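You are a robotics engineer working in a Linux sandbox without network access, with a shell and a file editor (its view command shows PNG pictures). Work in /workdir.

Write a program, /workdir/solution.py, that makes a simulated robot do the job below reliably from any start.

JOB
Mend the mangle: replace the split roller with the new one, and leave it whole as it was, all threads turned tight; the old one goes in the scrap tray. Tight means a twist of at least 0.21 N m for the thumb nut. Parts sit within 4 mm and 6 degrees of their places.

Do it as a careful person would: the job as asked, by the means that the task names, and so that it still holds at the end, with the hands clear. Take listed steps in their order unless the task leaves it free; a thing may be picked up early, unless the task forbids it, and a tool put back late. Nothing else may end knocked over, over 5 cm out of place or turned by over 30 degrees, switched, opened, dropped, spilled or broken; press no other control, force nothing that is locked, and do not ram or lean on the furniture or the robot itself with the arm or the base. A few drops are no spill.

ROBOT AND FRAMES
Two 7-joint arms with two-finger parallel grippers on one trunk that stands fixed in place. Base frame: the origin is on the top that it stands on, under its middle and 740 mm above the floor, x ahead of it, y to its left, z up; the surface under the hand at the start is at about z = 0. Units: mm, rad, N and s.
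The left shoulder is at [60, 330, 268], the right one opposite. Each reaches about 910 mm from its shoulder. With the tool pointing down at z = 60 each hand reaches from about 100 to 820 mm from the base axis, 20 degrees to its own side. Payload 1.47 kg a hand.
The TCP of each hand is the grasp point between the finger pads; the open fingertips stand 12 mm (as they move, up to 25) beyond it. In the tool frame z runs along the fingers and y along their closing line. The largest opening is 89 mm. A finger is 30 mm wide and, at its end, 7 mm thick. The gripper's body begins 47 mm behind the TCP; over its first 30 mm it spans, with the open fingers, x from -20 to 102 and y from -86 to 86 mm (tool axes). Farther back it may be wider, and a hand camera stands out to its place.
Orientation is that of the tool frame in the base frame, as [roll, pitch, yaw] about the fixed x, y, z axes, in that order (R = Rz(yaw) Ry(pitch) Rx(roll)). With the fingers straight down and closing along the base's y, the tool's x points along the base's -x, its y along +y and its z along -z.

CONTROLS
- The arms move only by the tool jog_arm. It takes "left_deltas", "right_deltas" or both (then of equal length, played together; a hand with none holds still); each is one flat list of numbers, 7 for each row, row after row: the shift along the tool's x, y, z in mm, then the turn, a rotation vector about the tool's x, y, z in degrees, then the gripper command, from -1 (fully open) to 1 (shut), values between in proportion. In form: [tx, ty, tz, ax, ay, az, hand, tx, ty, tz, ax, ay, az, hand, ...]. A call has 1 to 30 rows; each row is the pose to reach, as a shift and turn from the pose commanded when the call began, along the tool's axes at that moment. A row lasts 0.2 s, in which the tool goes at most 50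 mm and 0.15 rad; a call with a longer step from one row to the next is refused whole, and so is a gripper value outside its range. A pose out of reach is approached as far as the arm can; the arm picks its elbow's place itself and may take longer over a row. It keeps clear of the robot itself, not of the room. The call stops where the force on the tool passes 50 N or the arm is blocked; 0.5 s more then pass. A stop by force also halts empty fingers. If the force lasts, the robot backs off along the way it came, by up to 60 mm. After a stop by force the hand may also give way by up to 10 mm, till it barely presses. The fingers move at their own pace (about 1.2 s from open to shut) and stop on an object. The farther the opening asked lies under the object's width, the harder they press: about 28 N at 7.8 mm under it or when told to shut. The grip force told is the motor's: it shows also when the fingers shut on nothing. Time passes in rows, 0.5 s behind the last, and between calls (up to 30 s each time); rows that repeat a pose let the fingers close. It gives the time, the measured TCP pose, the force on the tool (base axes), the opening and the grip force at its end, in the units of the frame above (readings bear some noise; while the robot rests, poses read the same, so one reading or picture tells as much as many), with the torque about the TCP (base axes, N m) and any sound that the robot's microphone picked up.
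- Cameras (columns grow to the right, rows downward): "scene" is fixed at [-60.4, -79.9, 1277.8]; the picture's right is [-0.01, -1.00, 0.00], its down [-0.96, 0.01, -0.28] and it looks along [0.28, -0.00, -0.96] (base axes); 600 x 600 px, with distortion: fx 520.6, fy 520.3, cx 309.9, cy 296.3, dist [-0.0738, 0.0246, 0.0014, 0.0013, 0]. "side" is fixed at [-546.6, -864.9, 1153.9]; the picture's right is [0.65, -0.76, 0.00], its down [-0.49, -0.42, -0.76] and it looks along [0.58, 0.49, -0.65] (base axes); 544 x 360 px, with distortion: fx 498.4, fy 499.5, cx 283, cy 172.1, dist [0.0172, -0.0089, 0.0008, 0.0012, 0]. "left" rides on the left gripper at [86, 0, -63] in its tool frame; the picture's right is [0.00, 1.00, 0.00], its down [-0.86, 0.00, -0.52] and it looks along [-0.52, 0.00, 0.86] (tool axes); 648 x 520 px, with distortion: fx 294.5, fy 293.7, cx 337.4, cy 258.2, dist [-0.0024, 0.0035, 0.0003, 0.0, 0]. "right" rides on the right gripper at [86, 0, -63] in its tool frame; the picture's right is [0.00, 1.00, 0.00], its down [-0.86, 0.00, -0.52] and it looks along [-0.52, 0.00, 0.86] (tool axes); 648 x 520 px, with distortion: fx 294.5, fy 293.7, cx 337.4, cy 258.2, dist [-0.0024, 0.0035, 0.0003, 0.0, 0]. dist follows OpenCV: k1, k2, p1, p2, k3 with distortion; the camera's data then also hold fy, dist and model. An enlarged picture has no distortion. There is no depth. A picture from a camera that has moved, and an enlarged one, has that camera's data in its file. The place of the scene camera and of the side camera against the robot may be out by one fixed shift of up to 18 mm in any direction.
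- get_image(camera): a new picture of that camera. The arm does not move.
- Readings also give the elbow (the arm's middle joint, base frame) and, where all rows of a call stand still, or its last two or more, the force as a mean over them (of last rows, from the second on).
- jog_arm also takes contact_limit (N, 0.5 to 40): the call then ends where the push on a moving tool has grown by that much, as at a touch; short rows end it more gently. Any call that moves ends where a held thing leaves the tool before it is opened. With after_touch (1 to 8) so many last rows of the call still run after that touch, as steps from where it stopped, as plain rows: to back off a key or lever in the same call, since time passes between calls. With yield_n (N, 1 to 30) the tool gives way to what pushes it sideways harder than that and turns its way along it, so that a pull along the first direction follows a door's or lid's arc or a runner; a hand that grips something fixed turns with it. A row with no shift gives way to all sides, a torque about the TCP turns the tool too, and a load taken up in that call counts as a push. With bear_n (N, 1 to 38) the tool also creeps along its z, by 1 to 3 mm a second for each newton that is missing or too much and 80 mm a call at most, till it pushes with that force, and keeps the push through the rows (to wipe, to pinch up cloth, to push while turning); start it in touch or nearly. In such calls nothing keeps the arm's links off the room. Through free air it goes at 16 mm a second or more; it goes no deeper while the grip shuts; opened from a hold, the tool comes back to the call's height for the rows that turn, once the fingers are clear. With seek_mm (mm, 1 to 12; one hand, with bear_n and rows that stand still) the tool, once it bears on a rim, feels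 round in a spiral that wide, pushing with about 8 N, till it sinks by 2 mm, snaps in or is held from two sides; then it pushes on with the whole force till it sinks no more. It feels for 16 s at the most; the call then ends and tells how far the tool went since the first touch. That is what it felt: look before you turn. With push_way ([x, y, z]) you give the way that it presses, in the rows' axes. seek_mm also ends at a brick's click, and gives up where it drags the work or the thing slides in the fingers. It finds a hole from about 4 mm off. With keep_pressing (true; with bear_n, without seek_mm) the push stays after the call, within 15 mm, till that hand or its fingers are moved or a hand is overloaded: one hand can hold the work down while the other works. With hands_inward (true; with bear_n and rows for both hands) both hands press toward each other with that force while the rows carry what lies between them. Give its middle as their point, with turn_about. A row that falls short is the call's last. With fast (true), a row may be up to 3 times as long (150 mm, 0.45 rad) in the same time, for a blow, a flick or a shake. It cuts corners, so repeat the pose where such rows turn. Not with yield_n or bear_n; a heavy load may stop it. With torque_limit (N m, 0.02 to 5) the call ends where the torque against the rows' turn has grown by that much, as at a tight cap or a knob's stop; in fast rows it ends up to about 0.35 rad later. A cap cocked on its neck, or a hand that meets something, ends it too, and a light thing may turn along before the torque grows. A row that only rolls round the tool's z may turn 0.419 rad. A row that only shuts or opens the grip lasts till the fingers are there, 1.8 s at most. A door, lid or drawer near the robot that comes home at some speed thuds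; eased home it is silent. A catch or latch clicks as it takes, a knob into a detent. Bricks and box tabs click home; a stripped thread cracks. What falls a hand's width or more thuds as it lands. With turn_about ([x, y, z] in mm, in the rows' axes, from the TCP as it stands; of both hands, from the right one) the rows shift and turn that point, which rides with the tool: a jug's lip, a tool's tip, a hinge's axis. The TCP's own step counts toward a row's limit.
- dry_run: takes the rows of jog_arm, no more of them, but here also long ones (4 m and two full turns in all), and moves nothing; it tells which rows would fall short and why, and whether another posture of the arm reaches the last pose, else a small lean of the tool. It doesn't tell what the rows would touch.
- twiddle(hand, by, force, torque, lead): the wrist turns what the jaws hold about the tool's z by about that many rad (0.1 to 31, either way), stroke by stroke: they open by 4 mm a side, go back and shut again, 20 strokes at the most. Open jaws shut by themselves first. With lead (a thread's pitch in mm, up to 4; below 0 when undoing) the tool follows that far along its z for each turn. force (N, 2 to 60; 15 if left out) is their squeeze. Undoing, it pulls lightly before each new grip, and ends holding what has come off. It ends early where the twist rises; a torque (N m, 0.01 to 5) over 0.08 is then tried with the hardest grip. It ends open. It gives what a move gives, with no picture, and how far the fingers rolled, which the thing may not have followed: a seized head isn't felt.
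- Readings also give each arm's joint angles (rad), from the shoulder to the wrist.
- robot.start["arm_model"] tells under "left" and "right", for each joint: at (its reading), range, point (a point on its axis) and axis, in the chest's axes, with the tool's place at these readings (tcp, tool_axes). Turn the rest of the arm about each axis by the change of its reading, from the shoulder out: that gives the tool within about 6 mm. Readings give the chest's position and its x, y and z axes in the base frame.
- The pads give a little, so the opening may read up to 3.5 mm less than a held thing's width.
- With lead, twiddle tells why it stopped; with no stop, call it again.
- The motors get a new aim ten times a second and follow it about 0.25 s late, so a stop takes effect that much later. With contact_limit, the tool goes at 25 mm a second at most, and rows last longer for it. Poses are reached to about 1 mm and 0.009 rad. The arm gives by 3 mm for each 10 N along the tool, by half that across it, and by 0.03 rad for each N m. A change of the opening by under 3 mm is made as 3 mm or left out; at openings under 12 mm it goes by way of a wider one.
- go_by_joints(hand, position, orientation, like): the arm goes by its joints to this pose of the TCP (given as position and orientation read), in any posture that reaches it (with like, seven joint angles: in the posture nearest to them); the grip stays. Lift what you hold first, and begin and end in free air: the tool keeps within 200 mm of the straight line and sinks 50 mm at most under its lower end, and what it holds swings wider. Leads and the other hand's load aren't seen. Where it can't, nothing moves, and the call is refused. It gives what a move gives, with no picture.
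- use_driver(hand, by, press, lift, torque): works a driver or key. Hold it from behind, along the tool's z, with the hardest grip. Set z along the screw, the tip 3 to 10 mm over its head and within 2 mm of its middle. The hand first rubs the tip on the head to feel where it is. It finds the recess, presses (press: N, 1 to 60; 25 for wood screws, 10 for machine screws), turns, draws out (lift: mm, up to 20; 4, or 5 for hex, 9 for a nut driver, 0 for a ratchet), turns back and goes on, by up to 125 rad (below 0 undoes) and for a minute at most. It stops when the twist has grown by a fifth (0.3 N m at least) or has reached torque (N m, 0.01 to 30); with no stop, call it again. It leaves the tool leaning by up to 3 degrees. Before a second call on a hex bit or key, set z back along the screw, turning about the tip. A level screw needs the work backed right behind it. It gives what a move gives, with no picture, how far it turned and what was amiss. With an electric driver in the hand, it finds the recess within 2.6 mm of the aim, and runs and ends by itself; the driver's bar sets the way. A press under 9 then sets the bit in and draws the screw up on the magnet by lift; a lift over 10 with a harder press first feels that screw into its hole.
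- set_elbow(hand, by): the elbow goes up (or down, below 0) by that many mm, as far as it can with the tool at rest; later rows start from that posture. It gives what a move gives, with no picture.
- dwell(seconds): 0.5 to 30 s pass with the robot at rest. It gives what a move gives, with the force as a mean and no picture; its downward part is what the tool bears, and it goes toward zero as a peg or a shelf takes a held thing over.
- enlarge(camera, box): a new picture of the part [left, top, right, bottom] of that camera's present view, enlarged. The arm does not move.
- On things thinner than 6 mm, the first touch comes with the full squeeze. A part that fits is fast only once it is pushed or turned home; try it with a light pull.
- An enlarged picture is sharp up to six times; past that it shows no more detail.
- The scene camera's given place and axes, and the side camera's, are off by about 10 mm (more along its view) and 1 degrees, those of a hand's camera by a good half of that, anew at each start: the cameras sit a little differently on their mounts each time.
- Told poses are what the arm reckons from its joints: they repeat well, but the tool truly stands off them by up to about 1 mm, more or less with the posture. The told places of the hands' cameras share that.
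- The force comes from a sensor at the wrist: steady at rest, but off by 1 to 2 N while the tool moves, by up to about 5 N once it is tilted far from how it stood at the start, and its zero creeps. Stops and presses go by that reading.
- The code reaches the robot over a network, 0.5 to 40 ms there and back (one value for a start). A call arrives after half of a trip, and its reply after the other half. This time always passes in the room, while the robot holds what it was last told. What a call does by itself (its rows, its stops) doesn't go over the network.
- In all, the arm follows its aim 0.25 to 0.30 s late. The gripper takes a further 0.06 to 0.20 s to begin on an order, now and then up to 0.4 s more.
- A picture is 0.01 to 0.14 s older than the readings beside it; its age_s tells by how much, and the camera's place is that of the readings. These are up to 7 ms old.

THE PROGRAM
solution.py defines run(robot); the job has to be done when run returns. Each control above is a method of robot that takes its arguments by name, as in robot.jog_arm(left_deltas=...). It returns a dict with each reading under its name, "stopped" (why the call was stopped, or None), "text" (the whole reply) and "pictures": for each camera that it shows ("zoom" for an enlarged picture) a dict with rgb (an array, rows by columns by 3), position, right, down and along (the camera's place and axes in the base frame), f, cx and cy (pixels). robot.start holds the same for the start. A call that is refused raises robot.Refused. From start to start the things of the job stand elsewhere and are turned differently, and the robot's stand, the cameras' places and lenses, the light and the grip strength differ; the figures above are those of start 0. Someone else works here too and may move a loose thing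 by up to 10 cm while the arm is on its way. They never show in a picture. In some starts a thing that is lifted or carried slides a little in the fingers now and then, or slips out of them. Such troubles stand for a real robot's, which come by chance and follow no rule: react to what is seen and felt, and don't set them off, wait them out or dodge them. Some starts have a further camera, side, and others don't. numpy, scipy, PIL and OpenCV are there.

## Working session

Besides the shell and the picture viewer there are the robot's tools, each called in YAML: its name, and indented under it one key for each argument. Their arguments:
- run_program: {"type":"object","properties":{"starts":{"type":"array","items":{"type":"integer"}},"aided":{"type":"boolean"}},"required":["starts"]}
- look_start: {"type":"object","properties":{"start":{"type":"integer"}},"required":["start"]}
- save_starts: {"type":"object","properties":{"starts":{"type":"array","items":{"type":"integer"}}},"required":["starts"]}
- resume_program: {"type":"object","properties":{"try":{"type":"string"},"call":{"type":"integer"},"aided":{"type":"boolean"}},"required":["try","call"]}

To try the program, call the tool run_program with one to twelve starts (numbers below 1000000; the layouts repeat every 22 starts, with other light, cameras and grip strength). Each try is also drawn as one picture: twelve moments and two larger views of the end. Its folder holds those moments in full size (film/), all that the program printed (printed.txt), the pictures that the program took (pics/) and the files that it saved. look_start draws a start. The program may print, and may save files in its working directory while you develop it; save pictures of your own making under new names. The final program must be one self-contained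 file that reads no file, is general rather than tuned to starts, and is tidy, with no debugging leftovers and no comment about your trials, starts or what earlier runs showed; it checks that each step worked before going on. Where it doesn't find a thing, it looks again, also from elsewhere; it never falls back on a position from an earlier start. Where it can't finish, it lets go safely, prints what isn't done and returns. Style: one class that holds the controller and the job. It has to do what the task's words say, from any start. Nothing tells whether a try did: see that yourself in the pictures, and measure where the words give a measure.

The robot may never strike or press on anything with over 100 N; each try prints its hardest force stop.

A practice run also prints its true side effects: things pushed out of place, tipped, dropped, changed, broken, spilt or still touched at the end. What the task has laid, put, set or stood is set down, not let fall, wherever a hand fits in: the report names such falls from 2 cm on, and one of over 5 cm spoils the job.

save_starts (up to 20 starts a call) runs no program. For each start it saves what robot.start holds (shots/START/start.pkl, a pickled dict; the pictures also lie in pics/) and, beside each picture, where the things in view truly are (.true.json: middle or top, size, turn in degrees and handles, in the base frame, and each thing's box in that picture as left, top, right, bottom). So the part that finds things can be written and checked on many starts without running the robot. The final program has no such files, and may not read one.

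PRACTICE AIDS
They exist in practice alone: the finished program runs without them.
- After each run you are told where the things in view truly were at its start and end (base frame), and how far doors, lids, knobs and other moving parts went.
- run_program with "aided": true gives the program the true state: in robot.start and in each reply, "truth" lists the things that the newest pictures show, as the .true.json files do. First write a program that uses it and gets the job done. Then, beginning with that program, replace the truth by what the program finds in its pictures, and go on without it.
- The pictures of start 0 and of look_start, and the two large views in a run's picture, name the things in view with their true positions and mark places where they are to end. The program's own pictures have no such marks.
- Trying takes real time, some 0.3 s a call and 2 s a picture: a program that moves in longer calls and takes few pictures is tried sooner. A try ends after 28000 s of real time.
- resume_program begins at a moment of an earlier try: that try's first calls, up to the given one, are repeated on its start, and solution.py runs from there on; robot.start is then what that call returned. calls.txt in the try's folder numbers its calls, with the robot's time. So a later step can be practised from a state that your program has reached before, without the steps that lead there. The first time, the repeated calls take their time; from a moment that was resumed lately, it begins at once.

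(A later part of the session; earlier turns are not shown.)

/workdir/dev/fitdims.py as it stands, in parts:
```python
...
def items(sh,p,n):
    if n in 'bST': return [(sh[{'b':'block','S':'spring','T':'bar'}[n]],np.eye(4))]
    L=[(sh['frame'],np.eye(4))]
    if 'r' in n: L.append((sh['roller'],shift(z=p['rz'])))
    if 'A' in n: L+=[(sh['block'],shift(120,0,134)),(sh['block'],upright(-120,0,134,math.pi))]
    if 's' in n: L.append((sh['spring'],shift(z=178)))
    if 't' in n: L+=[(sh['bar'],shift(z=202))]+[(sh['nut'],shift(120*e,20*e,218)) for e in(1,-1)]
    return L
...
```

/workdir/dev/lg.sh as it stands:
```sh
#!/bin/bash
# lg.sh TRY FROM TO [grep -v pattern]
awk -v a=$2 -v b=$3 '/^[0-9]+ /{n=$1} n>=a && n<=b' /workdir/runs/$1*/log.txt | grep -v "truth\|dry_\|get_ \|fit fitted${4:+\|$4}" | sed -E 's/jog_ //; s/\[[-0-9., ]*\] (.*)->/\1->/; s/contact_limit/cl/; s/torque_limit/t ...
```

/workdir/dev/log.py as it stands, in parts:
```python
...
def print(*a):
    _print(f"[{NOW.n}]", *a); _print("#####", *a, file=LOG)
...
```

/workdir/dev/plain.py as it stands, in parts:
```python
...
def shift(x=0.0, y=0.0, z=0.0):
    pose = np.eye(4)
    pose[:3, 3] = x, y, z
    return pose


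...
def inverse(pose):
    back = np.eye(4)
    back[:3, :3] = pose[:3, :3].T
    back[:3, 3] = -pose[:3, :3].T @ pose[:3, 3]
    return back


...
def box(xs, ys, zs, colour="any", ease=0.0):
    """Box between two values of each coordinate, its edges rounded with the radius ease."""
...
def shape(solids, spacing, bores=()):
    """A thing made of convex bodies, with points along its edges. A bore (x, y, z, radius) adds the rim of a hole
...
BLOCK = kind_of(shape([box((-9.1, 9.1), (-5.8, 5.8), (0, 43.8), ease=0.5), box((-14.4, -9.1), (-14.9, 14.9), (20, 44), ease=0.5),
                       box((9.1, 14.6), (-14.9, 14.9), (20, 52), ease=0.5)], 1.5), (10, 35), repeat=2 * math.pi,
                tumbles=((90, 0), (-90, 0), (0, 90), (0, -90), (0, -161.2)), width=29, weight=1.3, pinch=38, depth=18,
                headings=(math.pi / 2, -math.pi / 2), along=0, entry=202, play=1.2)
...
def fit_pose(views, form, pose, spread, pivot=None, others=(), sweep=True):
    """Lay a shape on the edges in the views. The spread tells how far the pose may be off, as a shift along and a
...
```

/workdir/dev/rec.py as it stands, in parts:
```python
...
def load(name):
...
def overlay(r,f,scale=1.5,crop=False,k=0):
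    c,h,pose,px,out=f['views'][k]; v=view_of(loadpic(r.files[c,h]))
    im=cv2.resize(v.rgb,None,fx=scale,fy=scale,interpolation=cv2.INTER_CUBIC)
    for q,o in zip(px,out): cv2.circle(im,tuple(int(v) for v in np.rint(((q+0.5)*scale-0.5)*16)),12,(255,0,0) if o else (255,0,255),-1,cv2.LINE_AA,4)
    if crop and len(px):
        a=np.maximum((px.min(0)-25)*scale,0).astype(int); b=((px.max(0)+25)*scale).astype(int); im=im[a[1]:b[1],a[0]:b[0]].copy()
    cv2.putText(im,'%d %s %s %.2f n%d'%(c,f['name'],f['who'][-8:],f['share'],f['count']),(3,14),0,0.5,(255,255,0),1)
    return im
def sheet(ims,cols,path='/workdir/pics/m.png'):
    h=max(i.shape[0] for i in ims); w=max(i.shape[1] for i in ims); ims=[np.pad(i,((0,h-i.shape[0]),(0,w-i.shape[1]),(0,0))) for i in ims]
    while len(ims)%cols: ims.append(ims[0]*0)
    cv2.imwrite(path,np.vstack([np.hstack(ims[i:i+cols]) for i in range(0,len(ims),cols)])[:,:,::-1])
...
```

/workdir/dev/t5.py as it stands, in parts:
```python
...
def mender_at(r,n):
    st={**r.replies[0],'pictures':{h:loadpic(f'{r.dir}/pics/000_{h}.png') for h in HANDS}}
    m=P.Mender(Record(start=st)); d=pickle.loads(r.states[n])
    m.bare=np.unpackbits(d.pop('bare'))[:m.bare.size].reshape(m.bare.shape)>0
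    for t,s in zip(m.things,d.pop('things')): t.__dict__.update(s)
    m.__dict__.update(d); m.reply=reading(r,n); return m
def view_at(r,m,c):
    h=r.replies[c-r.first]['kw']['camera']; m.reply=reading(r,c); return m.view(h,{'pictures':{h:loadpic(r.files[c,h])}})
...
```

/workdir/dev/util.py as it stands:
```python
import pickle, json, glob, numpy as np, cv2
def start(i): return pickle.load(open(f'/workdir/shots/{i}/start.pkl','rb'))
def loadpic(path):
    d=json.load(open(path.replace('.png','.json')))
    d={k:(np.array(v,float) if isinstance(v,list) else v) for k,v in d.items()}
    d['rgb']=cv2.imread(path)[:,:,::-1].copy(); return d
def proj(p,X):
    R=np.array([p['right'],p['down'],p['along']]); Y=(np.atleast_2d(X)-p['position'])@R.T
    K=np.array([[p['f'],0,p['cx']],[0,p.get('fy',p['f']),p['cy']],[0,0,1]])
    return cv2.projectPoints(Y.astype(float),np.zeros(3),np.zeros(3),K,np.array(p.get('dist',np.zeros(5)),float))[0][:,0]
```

```bash
cd /workdir; W=210 dev/lg.sh 016 205 300 "mangle\|go>\|step_a"; ls runs/016*; tail -30 runs/016*/printed.txt
```

```text
205 t419 L take>move 10r {'cl': 5} -> [327.8,-124.6,28.4] (-0.1 -44.9 59.8) F[0.2,0.6,0.6] T[-0.11,0.04,0.02] w40.7 
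207 t422 cpu1.4 L take>grip 1r -> [327.9,-124.6,28.6] (-0.1 -44.9 59.7) F[0.37,0.55,0.58] T[-0.09,0.03,0.0] w29.3 
208 t423 L rise>move 4r -> [327.8,-124.7,89.1] (-0.1 -44.8 59.7) F[0.0,0.8,-0.9] T[-0.14,0.02,-0.02] w29.3 
209 t426 L carry>go 13r -> [359.3,-71.4,109.5] (-0.0 45.2 58.5) F[-0.4,-1.0,-1.1] T[0.11,-0.1,-0.03] w29.3 
 fit measure_load BLOCK [210] (351.2 -84.4 59.9 | 0.1 -0.3 -31.5) moved [-0.12 -0.97 -0.55] [ 0.27 -0.24 -0.05] share 0.88 n 136
 fit measure_load BLOCK [210] (351.3 -84.2 59.8 | 1.4 -0.2 -31.6) moved [-0.13 -0.81 -0.66] [ 1.58 -0.15 -0.1 ] share 0.92 n 135
211 t428 L set_down>move 3r -> [360.8,-71.0,61.6] (0.7 45.3 59.0) F[-0.5,-1.0,-1.1] T[0.11,-0.11,-0.02] w29.3 
212 t430 L set_down>lower 12r {'cl': 3} -> [360.3,-71.3,49.3] (0.6 45.3 58.9) F[-0.4,-0.8,0.5] T[0.09,-0.13,-0.01] w29.3 STOP 10
215 t435 L approach>go 7r -> [352.0,-83.9,136.6] (-0.1 0.0 58.4) F[-0.3,0.0,0.1] T[0.01,-0.04,-0.01] w40.7 
218 t437 L take>move 2r -> [353.0,-83.5,102.6] (0.0 0.1 58.9) F[-0.5,-0.1,0.2] T[0.01,-0.07,0.0] w40.7 
219 t440 L take>move 10r {'cl': 5} -> [352.5,-82.8,55.9] (0.0 0.0 58.9) F[0.0,0.1,0.3] T[-0.01,0.01,0.0] w40.7 
221 t441 L take>grip 1r -> [352.6,-83.0,56.2] (-0.1 0.0 58.9) F[-0.26,-0.09,0.3] T[0.0,-0.04,-0.01] w29.7 
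222 t442 L rise>move 4r -> [352.6,-82.9,115.7] (0.0 0.0 58.9) F[-0.1,-0.1,-1.0] T[0.01,0.0,-0.01] w29.7 
223 t445 L carry>go 11r -> [171.5,-65.1,309.7] (-0.0 -0.1 -1.6) F[-0.1,-0.2,-1.3] T[0.03,-0.01,0.0] w29.7 
 fit measure_load BLOCK [224] (171.4 -64.9 253.0 | 0.7 0.0 -91.5) moved [-0.2 -0.26 -0.73] [0.6 0.08 0.08] share 0.79 n 125
 fit measure_load BLOCK [224] (171.2 -65.0 252.5 | 1.4 0.1 -91.6) moved [-0.16 -0.44 -1.24] [1.3 0.11 0.05] share 0.80 n 124
 fit measure_load BLOCK [224] (171.3 -64.9 252.7 | 1.1 0.1 -91.5) moved [-0.01 -0.1 -0.27] [0.34 0.03 0.04] share 0.81 n 125
 fit measure_load BLOCK [224] (171.2 -64.9 252.4 | 1.4 0.1 -91.5) moved [ 0.01 -0.19 -0.53] [0.7 0.04 0.03] share 0.81 n 124
225 t446 L feel_in>move 1r -> [172.4,-64.9,309.8] (0.1 1.0 -2.1) F[-0.4,-0.2,-1.3] T[0.04,-0.05,-0.01] w29.7 
226 t448 L feel_in>move 4r -> [172.3,-64.4,262.0] (0.1 0.9 -2.1) F[-0.3,-0.2,-1.1] T[0.03,-0.04,-0.01] w29.7 
227 t452 L feel_in>lower 28r {'cl': 3} -> [172.0,-64.8,209.5] (0.1 0.9 -2.1) F[-1.1,-0.4,-1.5] T[0.04,-0.04,0.0] w29.7 STOP 19
228 t455 L rise>move 11r {'cl': 9.3} -> [172.3,-64.5,264.5] (0.1 0.9 -2.1) F[-0.3,0.2,-1.2] T[-0.03,-0.04,-0.01] w29.7 
229 t456 L rise>move 2r -> [172.0,-64.5,310.9] (0.1 1.0 -2.1) F[-0.1,-0.1,-1.5] T[0.02,0.0,-0.01] w29.7 
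230 t457 L carry>go 3r -> [173.1,-64.8,310.7] (0.1 0.9 -1.6) F[-0.3,-0.2,-1.4] T[0.03,-0.04,-0.01] w29.3 
 fit measure_load BLOCK [231] (172.0 -64.5 253.8 | 0.2 0.2 -91.5) moved [0.01 0.13 0.09] [ 0.15 0.01 -0.02] share 0.79 n 121
 fit measure_load BLOCK [231] (172.0 -64.5 253.7 | 0.3 0.2 -91.5) moved [0.01 0.12 0.03] [ 0.26 0.02 -0.02] share 0.81 n 121
 fit measure_load BLOCK [231] (172.0 -64.4 253.8 | 0.2 0.2 -91.5) moved [-0.03 0. -0.03] [ 0.06 0.01 -0.01] share 0.80 n 121
 fit measure_load BLOCK [231] (172.0 -64.4 253.7 | 0.3 0.2 -91.5) moved [-0.02 -0.01 -0.07] [ 0.11 0.02 -0.01] share 0.81 n 121
232 t458 L feel_in>move 1r -> [173.1,-64.8,310.7] (0.1 0.9 -1.6) F[-0.5,-0.2,-1.3] T[0.03,-0.06,-0.01] w29.3 
233 t459 L feel_in>move 4r -> [172.7,-65.1,261.7] (-0.2 1.0 -1.7) F[-0.4,0.0,-1.0] T[0.01,-0.05,-0.01] w29.3 
234 t463 L feel_in>lower 28r {'cl': 3} -> [172.1,-65.2,220.7] (-0.1 1.2 -1.7) F[-1.2,0.1,-1.4] T[0.02,-0.05,-0.01] w29.3 STOP 16
235 t465 L rise>move 9r {'cl': 9.3} -> [173.1,-65.0,264.2] (-0.1 1.1 -1.7) F[-0.3,-0.1,-1.4] T[0.01,-0.03,-0.01] w29.3 
236 t466 L rise>move 2r -> [172.5,-64.8,311.2] (-0.1 1.1 -1.7) F[-0.4,-0.2,-1.5] T[0.04,-0.05,-0.01] w29.3 
 fit measure_load BLOCK [237] (171.2 -64.6 254.2 | 0.1 0.1 -91.6) moved [-0.07 -0.02 -0.03] [ 0.03 0.07 -0.01] share 0.83 n 121
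 fit measure_load BLOCK [237] (171.2 -64.6 254.2 | 0.1 0.1 -91.6) moved [-0.07 -0.03 -0.06] [ 0.07 0.07 -0.01] share 0.83 n 121
238 t467 L feel_in>move 1r -> [172.4,-66.3,310.5] (-0.1 1.1 -2.2) F[-0.3,-0.1,-1.5] T[0.03,-0.04,0.0] w29.3 
239 t469 L feel_in>move 4r -> [172.9,-66.2,261.2] (-0.1 1.1 -2.2) F[-0.3,-0.2,-1.1] T[0.03,-0.04,0.0] w29.3 
240 t471 L feel_in>lower 27r {'cl': 3} -> [172.6,-66.9,241.9] (-0.1 1.2 -2.2) F[-0.9,-0.2,-1.3] T[0.05,0.0,0.0] w29.3 STOP 10
241 t473 L rise>move 5r {'cl': 9.3} -> [173.4,-65.9,263.8] (-0.1 1.1 -2.2) F[-0.3,0.0,-1.3] T[0.01,-0.04,-0.01] w29.3 
242 t474 L rise>move 2r -> [173.0,-66.0,310.1] (-0.0 1.2 -2.2) F[-0.2,-0.1,-1.4] T[0.02,-0.03,-0.01] w29.3 
 fit measure_load BLOCK [243] (171.5 -65.7 253.1 | 0.0 0.1 -92.1) moved [ 0.03 -0.03 -0.05] [ 0.05 -0.02 -0.02] share 0.83 n 121
 fit measure_load BLOCK [243] (171.5 -65.7 253.0 | 0.1 0.1 -92.1) moved [ 0.03 -0.05 -0.1 ] [ 0.12 -0.02 -0.03] share 0.83 n 121
244 t474 L feel_in>move 1r -> [173.2,-64.0,310.8] (-0.1 1.1 -1.7) F[-0.2,-0.3,-1.1] T[0.06,-0.03,-0.01] w29.3 
245 t476 L feel_in>move 4r -> [172.5,-63.2,261.7] (-0.1 1.1 -1.7) F[-0.2,0.0,-1.2] T[0.0,-0.03,-0.01] w29.3 
246 t479 L feel_in>lower 28r {'cl': 3} -> [172.3,-64.0,224.6] (-0.1 1.2 -1.7) F[-0.7,-1.2,-1.5] T[0.0,-0.01,-0.02] w29.3 STOP 15
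247 t481 L rise>move 8r {'cl': 9.3} -> [173.0,-63.8,264.5] (-0.1 1.1 -1.7) F[-0.3,-0.1,-1.7] T[0.02,-0.04,0.0] w29.3 
248 t482 L rise>move 2r -> [173.0,-64.0,310.4] (-0.0 1.2 -1.7) F[-0.5,0.0,-1.4] T[0.0,-0.07,0.0] w29.3 
 fit measure_load BLOCK [249] (171.6 -63.7 253.4 | 0.0 0.2 -91.6) moved [-0.01 0.03 0.03] [ 0.02 0.01 -0.01] share 0.83 n 121
 fit measure_load BLOCK [249] (171.6 -63.7 253.4 | 0.1 0.2 -91.6) moved [-0.01 0.04 0.03] [ 0.03 0.01 -0.01] share 0.83 n 121
250 t483 L feel_in>move 1r -> [174.1,-64.9,310.4] (-0.0 1.2 -1.7) F[-0.5,-0.3,-1.5] T[0.06,-0.07,-0.01] w29.3 
251 t484 L feel_in>move 4r -> [174.5,-64.7,262.0] (-0.1 1.1 -1.7) F[-0.2,-0.4,-1.1] T[0.06,-0.03,-0.01] w29.3 
252 t487 L feel_in>lower 28r {'cl': 3} -> [173.6,-65.8,251.3] (-0.1 1.3 -1.8) F[-2.1,-0.3,-0.3] T[-0.01,0.06,-0.01] w29.3 STOP 8 
253 t488 L rise>move 3r {'cl': 9.3} -> [173.8,-65.2,263.8] (-0.1 1.2 -2.1) F[-0.4,-0.2,-1.3] T[0.03,-0.06,-0.01] w29.3 
254 t489 L rise>move 2r -> [173.6,-65.2,311.5] (-0.0 1.2 -2.1) F[-0.5,-0.2,-1.5] T[0.04,-0.06,0.0] w29.3 
 fit measure_load BLOCK [255] (172.1 -64.8 254.5 | 0.0 0.2 -92.1) moved [-0.04 -0.03 -0.03] [-0.03 0.06 -0.03] share 0.79 n 121
 fit measure_load BLOCK [255] (172.2 -64.8 254.5 | -0.0 0.2 -92.1) moved [-0.04 -0.02 -0.01] [-0.06 0.06 -0.03] share 0.79 n 121
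256 t490 L feel_in>move 1r -> [171.3,-65.1,310.7] (-0.1 1.2 -2.1) F[-0.6,-0.3,-1.7] T[0.06,-0.08,0.0] w29.3 
257 t491 L feel_in>move 4r -> [172.2,-64.3,261.9] (-0.1 1.2 -2.1) F[-0.2,-0.3,-1.3] T[0.05,-0.03,0.0] w29.3 
258 t497 L feel_in>lower 28r {'cl': 3} -> [172.0,-65.0,190.5] (-0.1 1.2 -1.6) F[-0.3,0.0,0.6] T[0.02,-0.03,0.0] w29.3 STOP 27
 fit check_seat BLOCK [261] (169.8 -64.4 132.6 | -0.2 0.5 -92.8) moved [-0.31 -1.32 -1.05] [-0.07 0.46 -0.97] share 0.90 n 134
##### Done second bearing block
262 t503 L approach>go 14r -> [400.0,227.3,135.9] (0.1 0.1 27.7) F[-0.7,-0.2,-0.1] T[0.04,-0.11,0.0] w40.7 
265 t504 L take>move 2r -> [399.6,226.9,102.3] (0.1 0.1 27.1) F[-0.5,-0.1,0.2] T[0.02,-0.07,-0.01] w40.7 
266 t506 L take>move 10r {'cl': 5} -> [399.2,227.1,55.5] (0.1 0.1 27.1) F[-0.6,-0.1,0.2] T[0.01,-0.1,0.0] w40.7 
268 t508 L take>grip 1r -> [399.5,227.5,56.8] (-0.0 0.0 27.1) F[-0.66,-0.26,0.13] T[0.01,-0.08,0.0] w29.3 
269 t509 L rise>move 3r -> [398.7,227.6,115.9] (0.1 0.1 27.1) F[-0.9,-0.3,-1.3] T[0.05,-0.13,0.0] w29.3 
270 t512 L carry>go 10r -> [178.8,174.7,309.7] (0.2 0.0 -1.6) F[-0.3,0.1,-1.4] T[-0.01,-0.05,0.0] w29.3 
 fit measure_load BLOCK [271] (177.6 174.8 252.3 | -0.3 -0.0 88.4) moved [-0.11 1.25 -1.43] [-0.29 0.18 0. ] share 0.82 n 121
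 fit measure_load BLOCK [271] (177.3 174.9 251.8 | -0.8 -0.0 88.4) moved [-0.09 1.45 -1.92] [-0.81 0.17 -0.01] share 0.80 n 123
 fit measure_load BLOCK [271] (177.4 174.8 251.9 | -0.6 0.1 88.4) moved [-0.03 0.19 -0.36] [-0.29 0.09 0.01] share 0.81 n 123
 fit measure_load BLOCK [271] (177.3 174.8 251.7 | -0.9 0.1 88.4) moved [-0.02 0.24 -0.57] [-0.58 0.09 0.01] share 0.81 n 124
272 t513 L feel_in>move 1r -> [180.9,174.7,312.0] (0.3 0.5 -1.5) F[-0.4,-0.3,-1.4] T[0.04,-0.06,-0.01] w29.3 
273 t514 L feel_in>move 4r -> [180.7,175.6,263.2] (0.3 0.4 -1.5) F[-0.5,0.0,-1.5] T[0.03,-0.07,-0.01] w29.3 
274 t516 L feel_in>lower 27r {'cl': 3} -> [180.1,174.6,251.5] (0.3 0.4 -1.5) F[-0.5,-0.2,-1.3] T[0.03,-0.08,-0.01] w29.3 STOP 8 
275 t518 L rise>move 3r {'cl': 9.3} -> [180.2,174.6,264.7] (0.3 0.5 -1.5) F[-0.5,-0.1,-1.4] T[0.02,-0.08,-0.01] w29.3 
276 t518 L rise>move 2r -> [180.8,175.4,311.8] (0.3 0.5 -1.5) F[-0.6,0.0,-1.3] T[0.02,-0.1,0.0] w29.3 
277 t520 L carry>go 3r -> [180.9,175.5,311.7] (0.3 1.0 -2.0) F[-0.63,-0.24,-1.31] T[0.02,-0.08,0.0] w29.3 
 fit measure_load BLOCK [278] (178.5 175.6 253.9 | 0.3 0.2 88.1) moved [-0.16 -0.03 -0.04] [-0.11 0.3 0.07] share 0.85 n 124
 fit measure_load BLOCK [278] (178.5 175.6 253.8 | 0.2 0.2 88.1) moved [-0.16 -0.01 -0.1 ] [-0.21 0.29 0.08] share 0.85 n 124
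 fit measure_load BLOCK [278] (178.5 175.5 253.9 | 0.2 0.4 88.2) moved [-0.09 -0.01 -0.01] [-0.06 0.17 0.11] share 0.85 n 125
 fit measure_load BLOCK [278] (178.5 175.5 253.9 | 0.2 0.4 88.2) moved [-0.09 -0.01 -0.04] [-0.11 0.17 0.1 ] share 0.86 n 125
279 t521 L feel_in>move 1r -> [181.8,175.2,312.4] (0.3 1.0 -2.0) F[-0.5,-0.2,-1.6] T[0.04,-0.08,-0.01] w29.3 
280 t522 L feel_in>move 4r -> [181.3,175.0,263.3] (0.3 1.0 -2.0) F[-0.7,-0.2,-1.1] T[0.03,-0.11,0.0] w29.3 
281 t524 L feel_in>lower 27r {'cl': 3} -> [180.5,174.5,251.2] (0.8 0.9 -2.0) F[-0.8,-0.2,-1.3] T[0.02,-0.08,-0.01] w29.3 STOP 8 
282 t525 L rise>move 3r {'cl': 9.3} -> [181.6,174.3,265.6] (0.8 0.9 -2.0) F[-0.7,0.0,-1.6] T[0.01,-0.09,-0.01] w29.3 
283 t526 L rise>move 2r -> [180.8,175.3,311.3] (0.8 0.9 -2.0) F[-0.7,-0.3,-1.3] T[0.04,-0.1,-0.01] w29.3 
 fit measure_load BLOCK [284] (178.6 175.8 253.6 | 0.1 -0.1 88.3) moved [-0.01 -0.08 0.09] [-0.03 -0.01 0.12] share 0.80 n 123
 fit measure_load BLOCK [284] (178.6 175.8 253.6 | 0.1 -0.1 88.3) moved [-0.01 -0.09 0.1 ] [-0.03 -0.01 0.12] share 0.80 n 123
285 t527 L feel_in>move 1r -> [181.2,176.3,312.8] (0.8 0.9 -2.0) F[-0.7,0.0,-1.2] T[0.01,-0.11,-0.01] w29.3 
286 t528 L feel_in>move 4r -> [181.7,176.5,263.5] (0.8 0.9 -2.0) F[-0.7,-0.4,-1.1] T[0.06,-0.09,-0.01] w29.3 
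287 t531 L feel_in>lower 27r {'cl': 3} -> [181.1,176.2,252.5] (0.8 0.9 -2.0) F[-0.6,-0.2,-1.3] T[0.03,-0.08,-0.01] w29.3 STOP 8 
288 t532 L rise>move 3r {'cl': 9.3} -> [181.0,176.2,264.4] (0.8 0.9 -2.0) F[-0.7,-0.3,-1.4] T[0.05,-0.11,-0.01] w29.3 
289 t533 L rise>move 2r -> [180.6,177.1,311.4] (0.9 1.0 -2.0) F[-0.6,-0.3,-1.2] T[0.05,-0.09,-0.01] w29.3 
 fit measure_load BLOCK [290] (178.4 177.7 253.7 | 0.2 -0.2 88.4) moved [-0.01 -0.04 0.06] [-0.02 0.02 0.09] share 0.80 n 123
 fit measure_load BLOCK [290] (178.4 177.7 253.7 | 0.2 -0.2 88.4) moved [-0.01 -0.05 0.07] [-0.02 0.02 0.09] share 0.80 n 123
291 t534 L feel_in>move 1r -> [181.5,173.3,312.1] (0.8 1.0 -2.0) F[-0.6,0.0,-1.2] T[0.0,-0.08,-0.01] w29.3 
292 t535 L feel_in>move 4r -> [181.0,174.0,264.1] (0.8 0.9 -2.0) F[-0.6,-0.2,-1.2] T[0.02,-0.08,-0.01] w29.3 
293 t537 L feel_in>lower 28r {'cl': 3} -> [180.8,173.5,251.9] (0.8 0.9 -2.0) F[-0.6,-0.2,-1.3] T[0.03,-0.08,-0.01] w29.3 STOP 8 
294 t538 L rise>move 3r {'cl': 9.3} -> [180.7,173.6,264.7] (0.8 0.9 -2.0) F[-0.8,-0.3,-1.1] T[0.05,-0.11,-0.01] w29.3 
295 t539 L rise>move 2r -> [180.3,174.1,311.8] (0.8 1.0 -2.0) F[-0.5,-0.4,-1.3] T[0.06,-0.07,-0.01] w29.3 
 fit measure_load BLOCK [296] (178.0 174.5 254.1 | 0.2 -0.0 88.5) moved [-0.01 0.01 -0.01] [0.01 0.02 0.07] share 0.79 n 123
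 fit measure_load BLOCK [296] (178.0 174.5 254.1 | 0.2 -0.0 88.5) moved [-0.01 0.02 -0.01] [0.02 0.02 0.07] share 0.79 n 123
297 t540 L feel_in>move 1r -> [180.3,175.2,312.4] (0.8 0.9 -2.0) F[-0.7,-0.3,-1.2] T[0.05,-0.1,-0.01] w29.3 
298 t541 L feel_in>move 4r -> [180.0,175.4,262.9] (0.8 0.9 -2.0) F[-0.7,-0.3,-1.0] T[0.04,-0.1,0.0] w29.3 
299 t547 L feel_in>lower 27r {'cl': 3} -> [179.8,175.2,191.2] (0.8 0.9 -2.0) F[-1.0,0.0,0.7] T[0.01,-0.12,0.0] w29.3 STOP 27
calls.txt
film
film.png
log.txt
pics
printed.txt
record.pkl
solution.py
[318] Done leaf spring
[334] Done top bar
[368] Trying again: the second thumb nut isn't tight.
[417] Trying again: the second thumb nut isn't tight.
[467] Trying again: the second thumb nut isn't tight.
[518] Trying again: the second thumb nut isn't tight.
[568] Trying again: the second thumb nut isn't tight.
[618] Trying again: the second thumb nut isn't tight.
[668] Done second thumb nut
[704] Trying again: the first thumb nut isn't tight.
[757] Trying again: the first thumb nut isn't tight.
[807] Trying again: the first thumb nut isn't tight.
[857] Trying again: the first thumb nut isn't tight.
[907] Trying again: the first thumb nut isn't tight.
[957] Trying again: the first thumb nut isn't tight.
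[1007] Trying again: the first thumb nut isn't tight.
[1061] Trying again: the first thumb nut isn't tight.
[1113] Trying again: the first thumb nut isn't tight.
[1113] Traceback (most recent call last):
  File "solution.py", line 1688, in run
    body(NOW.mender)
    ~~~~^^^^^^^^^^^^
  File "solution.py", line 1698, in body
    m.bring(part, m.frame)
    ~~~~~~~^^^^^^^^^^^^^^^
  File "solution.py", line 1570, in bring
    raise RuntimeError(f"the {part.name} couldn't be brought to its place")
RuntimeError: the first thumb nut couldn't be brought to its place

[1113] cpu 31 t 2714.3
```

```bash
cd /workdir; cat dev/rec.py dev/t5.py; python3 dev/rec.py 016 4 4 224:BLOCK 271:BLOCK 217:BLOCK 261:BLOCK 224:BLOCK+ 271:BLOCK+ 217:BLOCK+ 261:BLOCK+
```

```text
import sys,pickle,glob,json,numpy as np,cv2
sys.path.insert(0,'/workdir/dev')
from plain import *
from util import loadpic
np.set_printoptions(precision=2,suppress=True,linewidth=200)
def load(name):
    d=glob.glob(f'/workdir/runs/{name}*')[0]; r=Record(**pickle.load(open(d+'/record.pkl','rb'))); r.dir=d
    first=r.replies[0].get('first',0)
    files=sorted(f for f in glob.glob(d+'/pics/*.png') if not f.split('/')[-1].startswith('000'))
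    calls=[i+first for i,x in enumerate(r.replies) if x.get('name') in('get_image','enlarge')]
    files=files[len(files)-len(calls):]
    r.files={(c,r.replies[c-first]['kw']['camera']):f for c,f in zip(calls,files)}
    for h in HANDS: r.files[0,h]=f'{d}/pics/000_{h}.png'
    r.first=first
    return r
def tool_of(x,h):
    p=shift(*x[h+'_position']); p[:3,:3]=Rotation.from_euler('xyz',x[h+'_orientation']).as_matrix(); return p
def reading(r,c):
    c-=r.first
    while 'left_position' not in r.replies[c]: c-=1
    return r.replies[c]
def overlay(r,f,scale=1.5,crop=False,k=0):
    c,h,pose,px,out=f['views'][k]; v=view_of(loadpic(r.files[c,h]))
    im=cv2.resize(v.rgb,None,fx=scale,fy=scale,interpolation=cv2.INTER_CUBIC)
    for q,o in zip(px,out): cv2.circle(im,tuple(int(v) for v in np.rint(((q+0.5)*scale-0.5)*16)),12,(255,0,0) if o else (255,0,255),-1,cv2.LINE_AA,4)
    if crop and len(px):
        a=np.maximum((px.min(0)-25)*scale,0).astype(int); b=((px.max(0)+25)*scale).astype(int); im=im[a[1]:b[1],a[0]:b[0]].copy()
    cv2.putText(im,'%d %s %s %.2f n%d'%(c,f['name'],f['who'][-8:],f['share'],f['count']),(3,14),0,0.5,(255,255,0),1)
    return im
def sheet(ims,cols,path='/workdir/pics/m.png'):
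    h=max(i.shape[0] for i in ims); w=max(i.shape[1] for i in ims); ims=[np.pad(i,((0,h-i.shape[0]),(0,w-i.shape[1]),(0,0))) for i in ims]
    while len(ims)%cols: ims.append(ims[0]*0)
    cv2.imwrite(path,np.vstack([np.hstack(ims[i:i+cols]) for i in range(0,len(ims),cols)])[:,:,::-1])
if __name__=='__main__':
    r=load(sys.argv[1]); scale=float(sys.argv[2]); cols=int(sys.argv[3]); ims=[]
    for a in sys.argv[4:]:
        c,_,name=a.partition(':'); crop=name.endswith('+'); name=name.rstrip('+')
        fs=[f for f in r.fits if f['n']==int(c) and f['name'].startswith(name)]
        if fs:
            f=max(fs,key=lambda f:f['share']); ims+=[overlay(r,f,scale,crop,k) for k in range(len(f['views']))]
        else: ims.append(cv2.resize(loadpic([v for k,v in r.files.items() if k[0]==int(c)][0])['rgb'],None,fx=scale,fy=scale))
    sheet(ims,cols)
import sys,time; sys.path.insert(0,'/workdir/dev')
import rec, pickle, plain as P
from rec import *
def mender_at(r,n):
    st={**r.replies[0],'pictures':{h:loadpic(f'{r.dir}/pics/000_{h}.png') for h in HANDS}}
    m=P.Mender(Record(start=st)); d=pickle.loads(r.states[n])
    m.bare=np.unpackbits(d.pop('bare'))[:m.bare.size].reshape(m.bare.shape)>0
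    for t,s in zip(m.things,d.pop('things')): t.__dict__.update(s)
    m.__dict__.update(d); m.reply=reading(r,n); return m
def view_at(r,m,c):
    h=r.replies[c-r.first]['kw']['camera']; m.reply=reading(r,c); return m.view(h,{'pictures':{h:loadpic(r.files[c,h])}})
def brief(pose): return "(%.1f %.1f %.1f | %.1f %.1f %.1f)"%(*pose[:3,3],*Rotation.from_matrix(pose[:3,:3]).as_euler("xyz",degrees=True))
def verbose():
    f=P.fit_pose
    def g(*a,**k):
        fit=f(*a,**k); print('     fit',brief(fit.pose),'%.2f'%fit.share,fit.count); return fit
    P.fit_pose=g
if __name__=='__main__':
    import warnings; warnings.simplefilter('ignore')
    r=load('014'); verbose()
    for c in (169,177,179,181,184):
        m=mender_at(r,176); v=view_at(r,m,c); t=time.time(); b=m.things[9]
        print(c,m.find(b,[v],150),brief(b.pose),'%.1f s'%(time.time()-t))Traceback (most recent call last):
  File "/workdir/dev/rec.py", line 41, in <module>
    else: ims.append(cv2.resize(loadpic([v for k,v in r.files.items() if k[0]==int(c)][0])['rgb'],None,fx=scale,fy=scale))
                                        ~~~~~~~~~~~~~~~~~~~~~~~~~~~~~~~~~~~~~~~~~~~~~~^^^
IndexError: list index out of range
```

```bash
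cd /workdir; python3 - <<'E'
import sys; sys.path.insert(0,'dev')
from rec import *
for name in('014','016'):
    r=load(name)
    print(name,sorted({(f['n'],f['who'][-6:]) for f in r.fits if f['name']=='BLOCK'})[:40])
E
```

```text
014 [(119, 'e_load'), (133, 'e_load'), (169, 'find'), (177, 'find'), (179, 'find'), (181, 'find'), (184, 'find'), (186, 'find'), (188, 'find'), (192, 'find'), (195, 'find'), (197, 'find'), (201, 'find'), (204, 'find'), (207, 'find'), (213, 'find')]
016 [(177, 'fitted'), (179, 'fitted'), (183, 'fitted'), (188, 'fitted'), (192, 'fitted'), (196, 'e_load'), (202, 'fitted'), (206, 'fitted'), (210, 'e_load'), (216, 'fitted'), (220, 'fitted'), (224, 'e_load'), (231, 'e_load'), (237, 'e_load'), (243, 'e_load'), (249, 'e_load'), (255, 'e_load'), (261, 'k_seat'), (263, 'fitted'), (267, 'fitted'), (271, 'e_load'), (278, 'e_load'), (284, 'e_load'), (290, 'e_load'), (296, 'e_load'), (302, 'k_seat')]
```

```bash
cd /workdir; python3 - <<'E'
import sys; sys.path.insert(0,'dev')
from rec import *
r=load('016'); ims=[]
for c in (224,271,216,267):
    f=max([f for f in r.fits if f['n']==c and f['name']=='BLOCK'],key=lambda f:f['share'])
    ims.append(overlay(r,f,3.5,True))
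    g=dict(f); cc,h,pose,px,out=f['views'][0]; g['views']=[(cc,h,pose,np.array([px.min(0),px.max(0)]),[True,True])]
    ims.append(overlay(r,g,3.5,True))
sheet(ims,4)
E
```

```text
(no output)
```

View /workdir/pics/m.png

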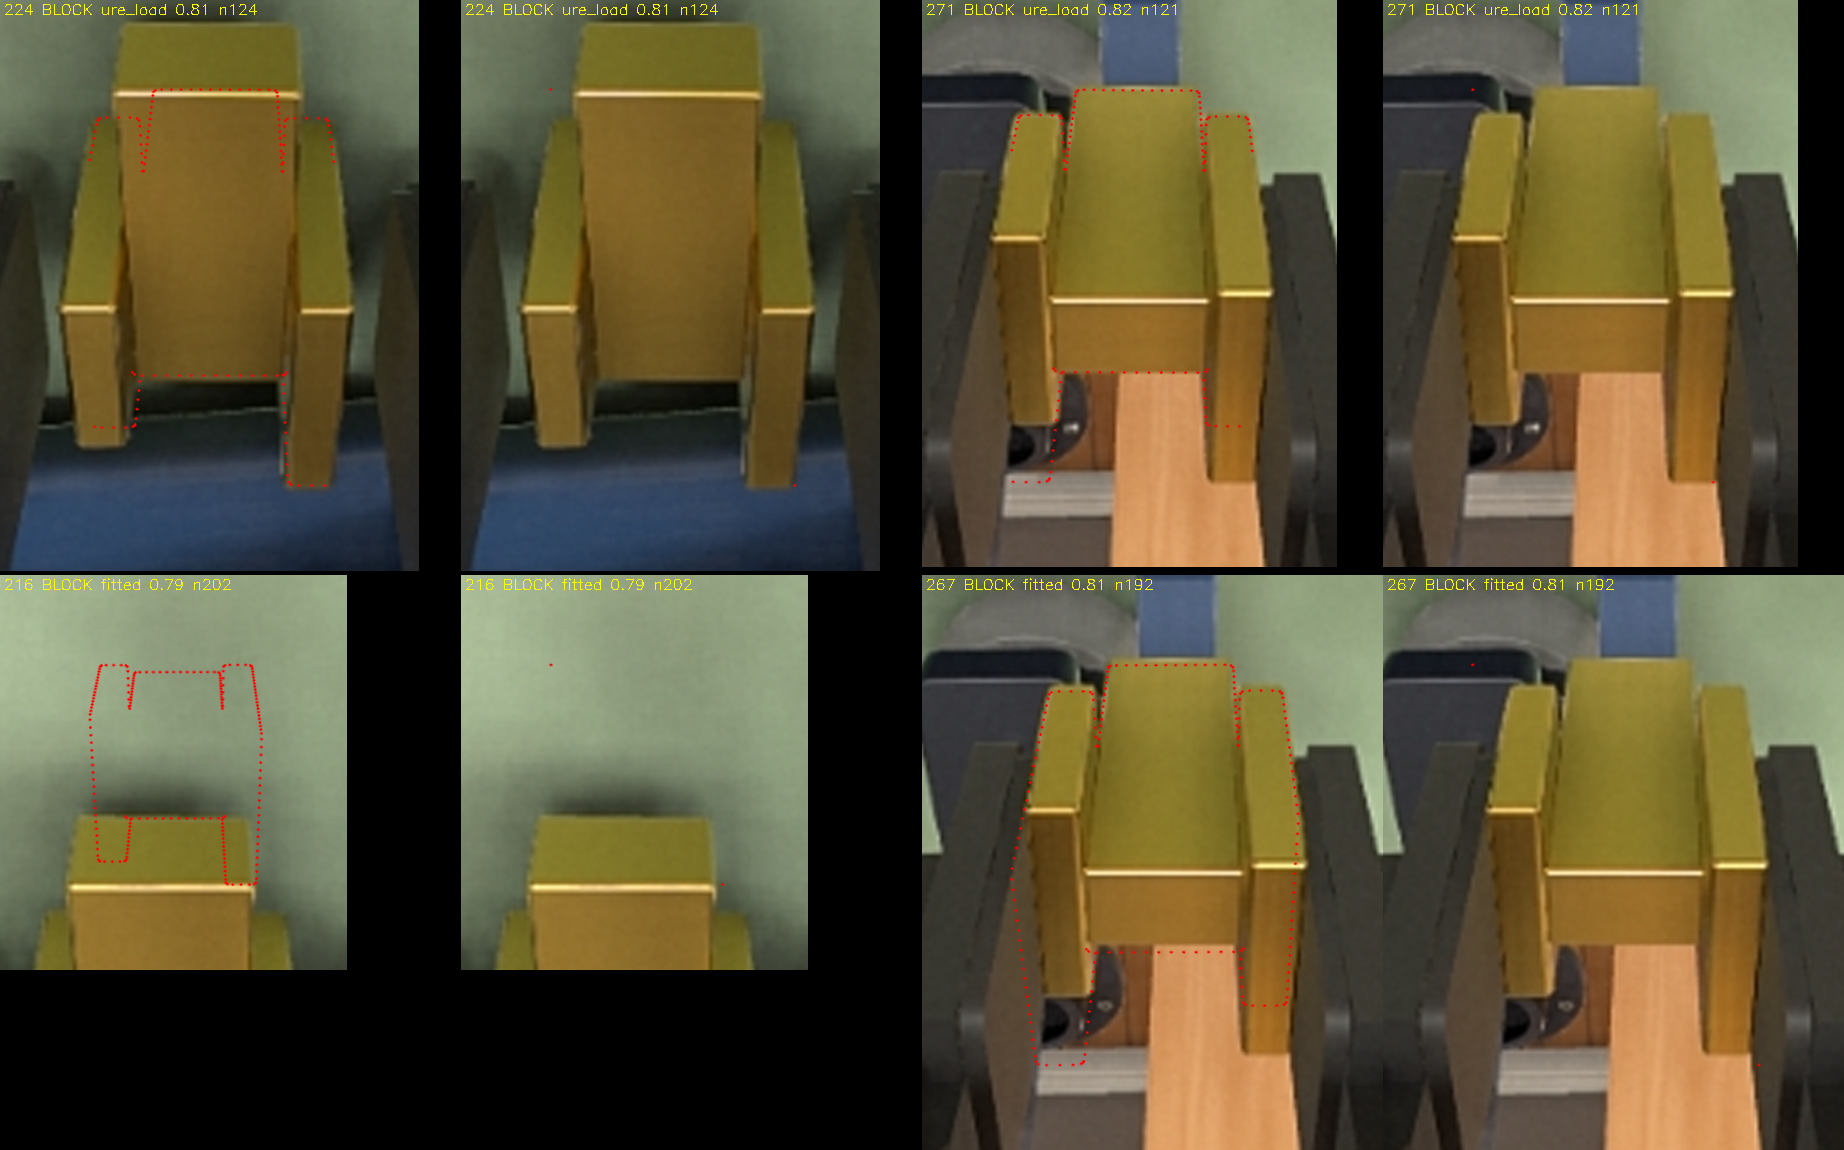

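```bash
cd /workdir; ls runs/016*/pics | wc -l; ls runs/016*/pics | grep png | head -12; ls runs/016*/pics | grep png | tail -5; grep -c get_image runs/016*/calls.txt; grep get_image runs/016*/calls.txt | head -50 | tail -30; python3 - <<'E'
import sys; sys.path.insert(0,'dev')
from rec import *
r=load('016'); print(len(r.files), sorted(r.files.items())[:8])
E
```

```text
138
1000_left.png
1033_left.png
1051_left.png
1084_left.png
1105_left.png
1139_left.png
1160_left.png
213_left.png
215_left.png
219_left.png
224_left.png
229_left.png
879_left.png
898_left.png
930_left.png
949_left.png
982_left.png
99
119 284.6 s get_image
125 294.7 s get_image
133 307.1 s get_image
139 316.9 s get_image
147 330.5 s get_image
152 338.9 s get_image
154 345.5 s get_image
161 356.3 s get_image
167 367.6 s get_image
169 371.3 s get_image
177 380.2 s get_image
179 384.6 s get_image
183 388.3 s get_image
188 395.2 s get_image
192 398.9 s get_image
196 404.4 s get_image
202 415.4 s get_image
206 419.2 s get_image
210 426.5 s get_image
216 434.7 s get_image
220 439.6 s get_image
224 445.4 s get_image
231 457.1 s get_image
237 466.4 s get_image
243 473.6 s get_image
249 482.3 s get_image
255 488.8 s get_image
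261 499.1 s get_image
263 502.8 s get_image
267 506.5 s get_image
71 [((0, 'left'), '/workdir/runs/016_start4/pics/000_left.png'), ((0, 'right'), '/workdir/runs/016_start4/pics/000_right.png'), ((177, 'left'), '/workdir/runs/016_start4/pics/1000_left.png'), ((179, 'left'), '/workdir/runs/016_start4/pics/1033_left.png'), ((183, 'left'), '/workdir/runs/016_start4/pics/1051_left.png'), ((188, 'left'), '/workdir/runs/016_start4/pics/1084_left.png'), ((192, 'left'), '/workdir/runs/016_start4/pics/1105_left.png'), ((196, 'left'), '/workdir/runs/016_start4/pics/1139_left.png')]
```

```bash
cd /workdir; sed -i "s|files=sorted(f for f in glob.glob(d+'/pics/\*.png') if not f.split('/')\[-1\].startswith('000'))|files=sorted((f for f in glob.glob(d+'/pics/*.png') if not f.split('/')[-1].startswith('000')),key=lambda f:int(f.split('/')[-1].split('_')[0]))|" dev/rec.py; python3 - <<'E'
import sys; sys.path.insert(0,'dev')
from rec import *
r=load('016'); ims=[]
for c in (224,271,216,267):
    f=max([f for f in r.fits if f['n']==c and f['name']=='BLOCK'],key=lambda f:f['share'])
    ims.append(overlay(r,f,3.5,True))
    g=dict(f); cc,h,pose,px,out=f['views'][0]; g['views']=[(cc,h,pose,np.array([px.min(0),px.max(0)]),[True,True])]
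    ims.append(overlay(r,g,3.5,True))
sheet(ims,4)
E
```

```text
(no output)
```

View /workdir/pics/m.png

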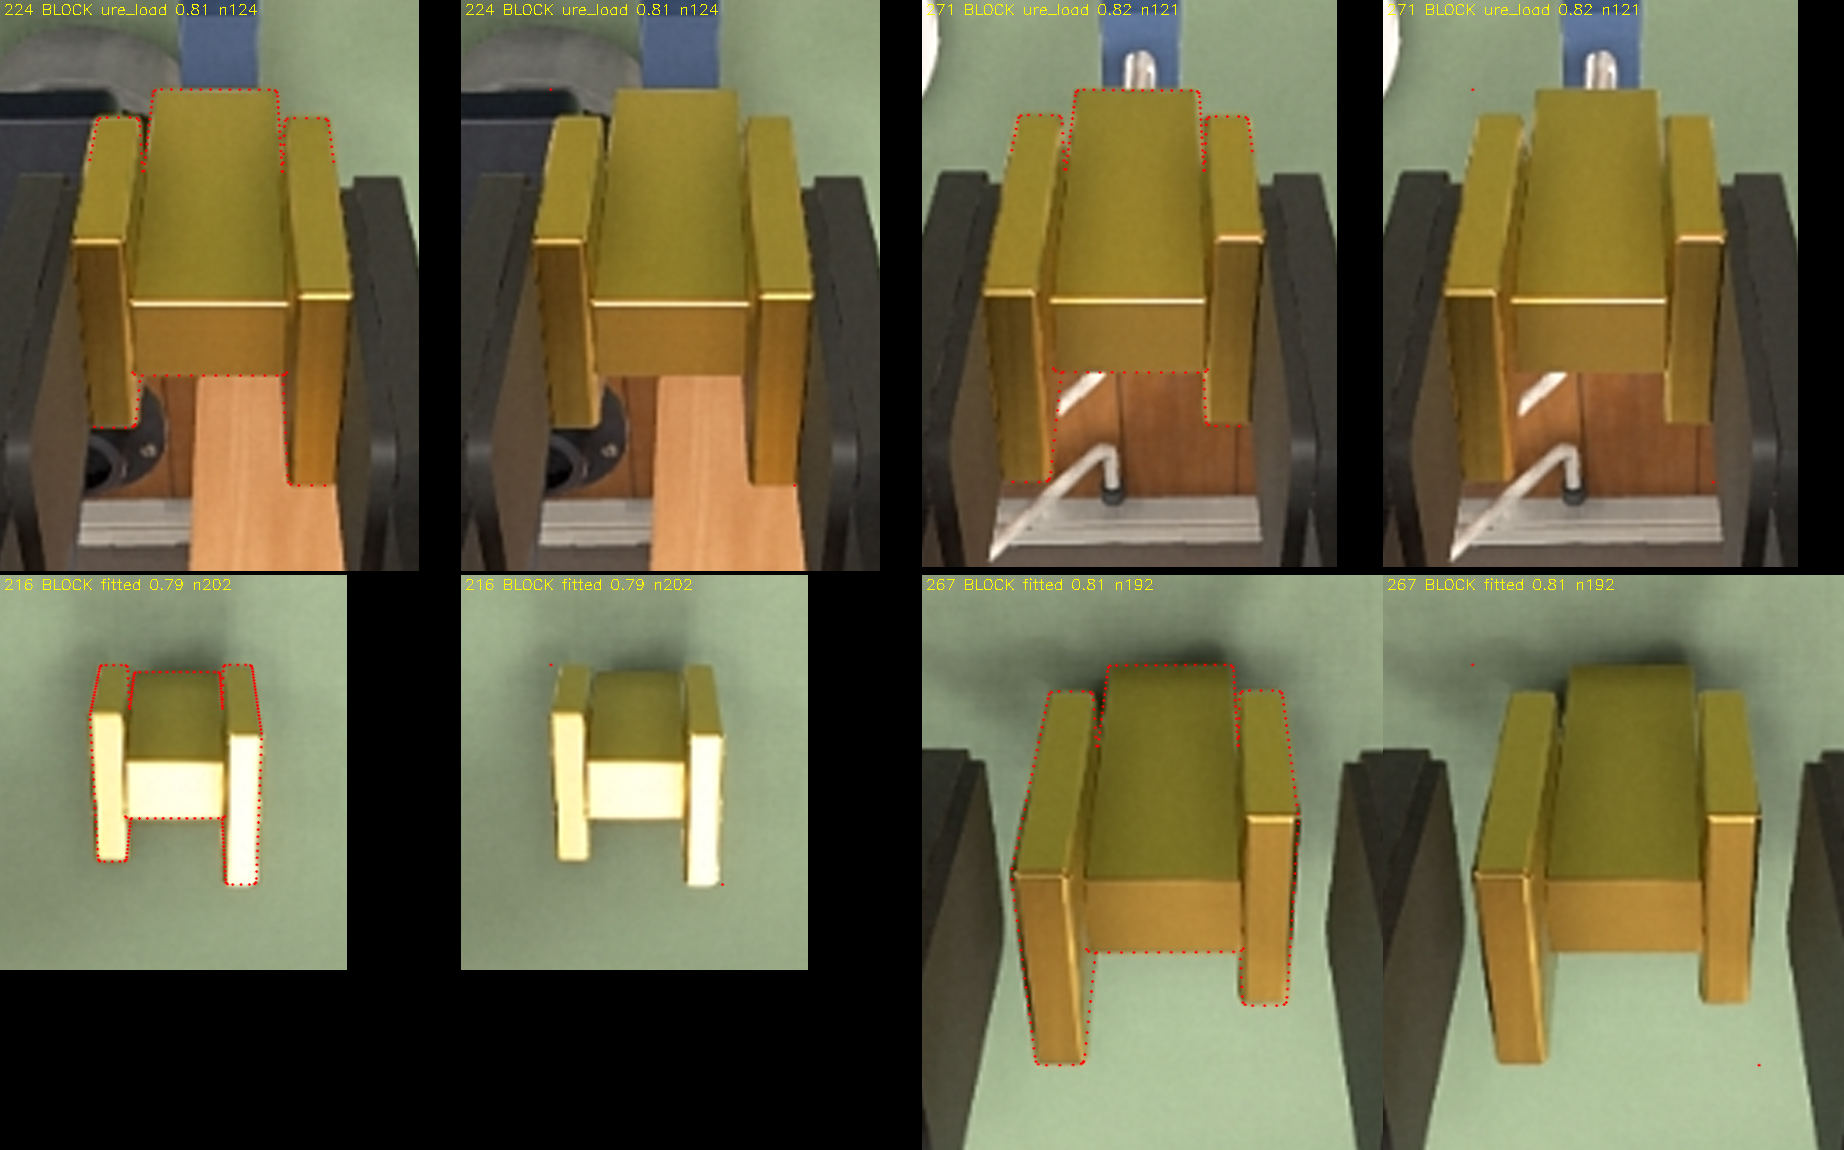

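```bash
cd /workdir; cat > dev/t6.py <<'E'
import sys; sys.path.insert(0,'/workdir/dev')
from t5 import *
import warnings; warnings.simplefilter('ignore')
def block(p,ease=0.5):
    cx,cy,ct,fi,fo,fy,fb,t1,t2,cb=p
    return P.shape([P.box((-cx,cx),(-cy,cy),(cb,ct),ease=ease),P.box((-fo,-fi),(-fy,fy),(fb,t1),ease=ease),P.box((fi,fo),(-fy,fy),(fb,t2),ease=ease)],1.5)
data=[]
r=load('016')
for c in (216,220,263,267):
    m=mender_at(r,c-1); v=view_at(r,m,c); f=max([f for f in r.fits if f['n']==c and f['name']=='BLOCK'],key=lambda f:f['share']); data.append((c,v,f['pose']))
for c in (224,271):
    m=mender_at(r,c-1); v=view_at(r,m,c); f=[f for f in r.fits if f['n']==c and f['name']=='BLOCK'][0]; data.append((c,v,f['guess']))
r=load('014')
for c in (119,133):
    m=mender_at(r,c-1); v=view_at(r,m,c); f=[f for f in r.fits if f['n']==c and f['name']=='BLOCK'][0]; data.append((c,v,f['guess']))
def report(form):
    for c,v,pose in data:
        fit=P.fit_pose([v],form,pose,[1.5,1.5,1.5,.02,.02,.02],pose@shift(z=38),sweep=False)
        for _ in range(3): fit=P.fit_pose([v],form,fit.pose,[1.5,1.5,1.5,.02,.02,.02],fit.pose@shift(z=38),sweep=False)
        d=inverse(v.tool)@fit.pose; d0=inverse(v.tool)@pose
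        cov=np.linalg.inv(fit.information)
        print(c,'bottom moved',d[:3,3]-d0[:3,3],'turn',np.degrees(Rotation.from_matrix(d[:3,:3]@d0[:3,:3].T).as_rotvec()),'%.2f'%fit.share,'sd',np.sqrt(np.diag(cov))*[1,1,1,57,57,57])
if __name__=='__main__':
    report(P.BLOCK.form)
    print(); report(block([9.1,5.8,43.8,9.1,14.5,14.9,20,44,52,0],0))
    print(); report(block([9,6,44,9,14.5,15,20,44,52,0],0))
E
python3 dev/t6.py
```

```text
Traceback (most recent call last):
  File "/workdir/dev/t6.py", line 10, in <module>
    m=mender_at(r,c-1); v=view_at(r,m,c); f=max([f for f in r.fits if f['n']==c and f['name']=='BLOCK'],key=lambda f:f['share']); data.append((c,v,f['pose']))
  File "/workdir/dev/t5.py", line 5, in mender_at
    st={**r.replies[0],'pictures':{h:loadpic(f'{r.dir}/pics/000_{h}.png') for h in HANDS}}
                                     ~~~~~~~^^^^^^^^^^^^^^^^^^^^^^^^^^^^^
  File "/workdir/dev/util.py", line 4, in loadpic
    d=json.load(open(path.replace('.png','.json')))
                ~~~~^^^^^^^^^^^^^^^^^^^^^^^^^^^^^^
FileNotFoundError: [Errno 2] No such file or directory: '/workdir/runs/016_start4/pics/000_left.json'
```

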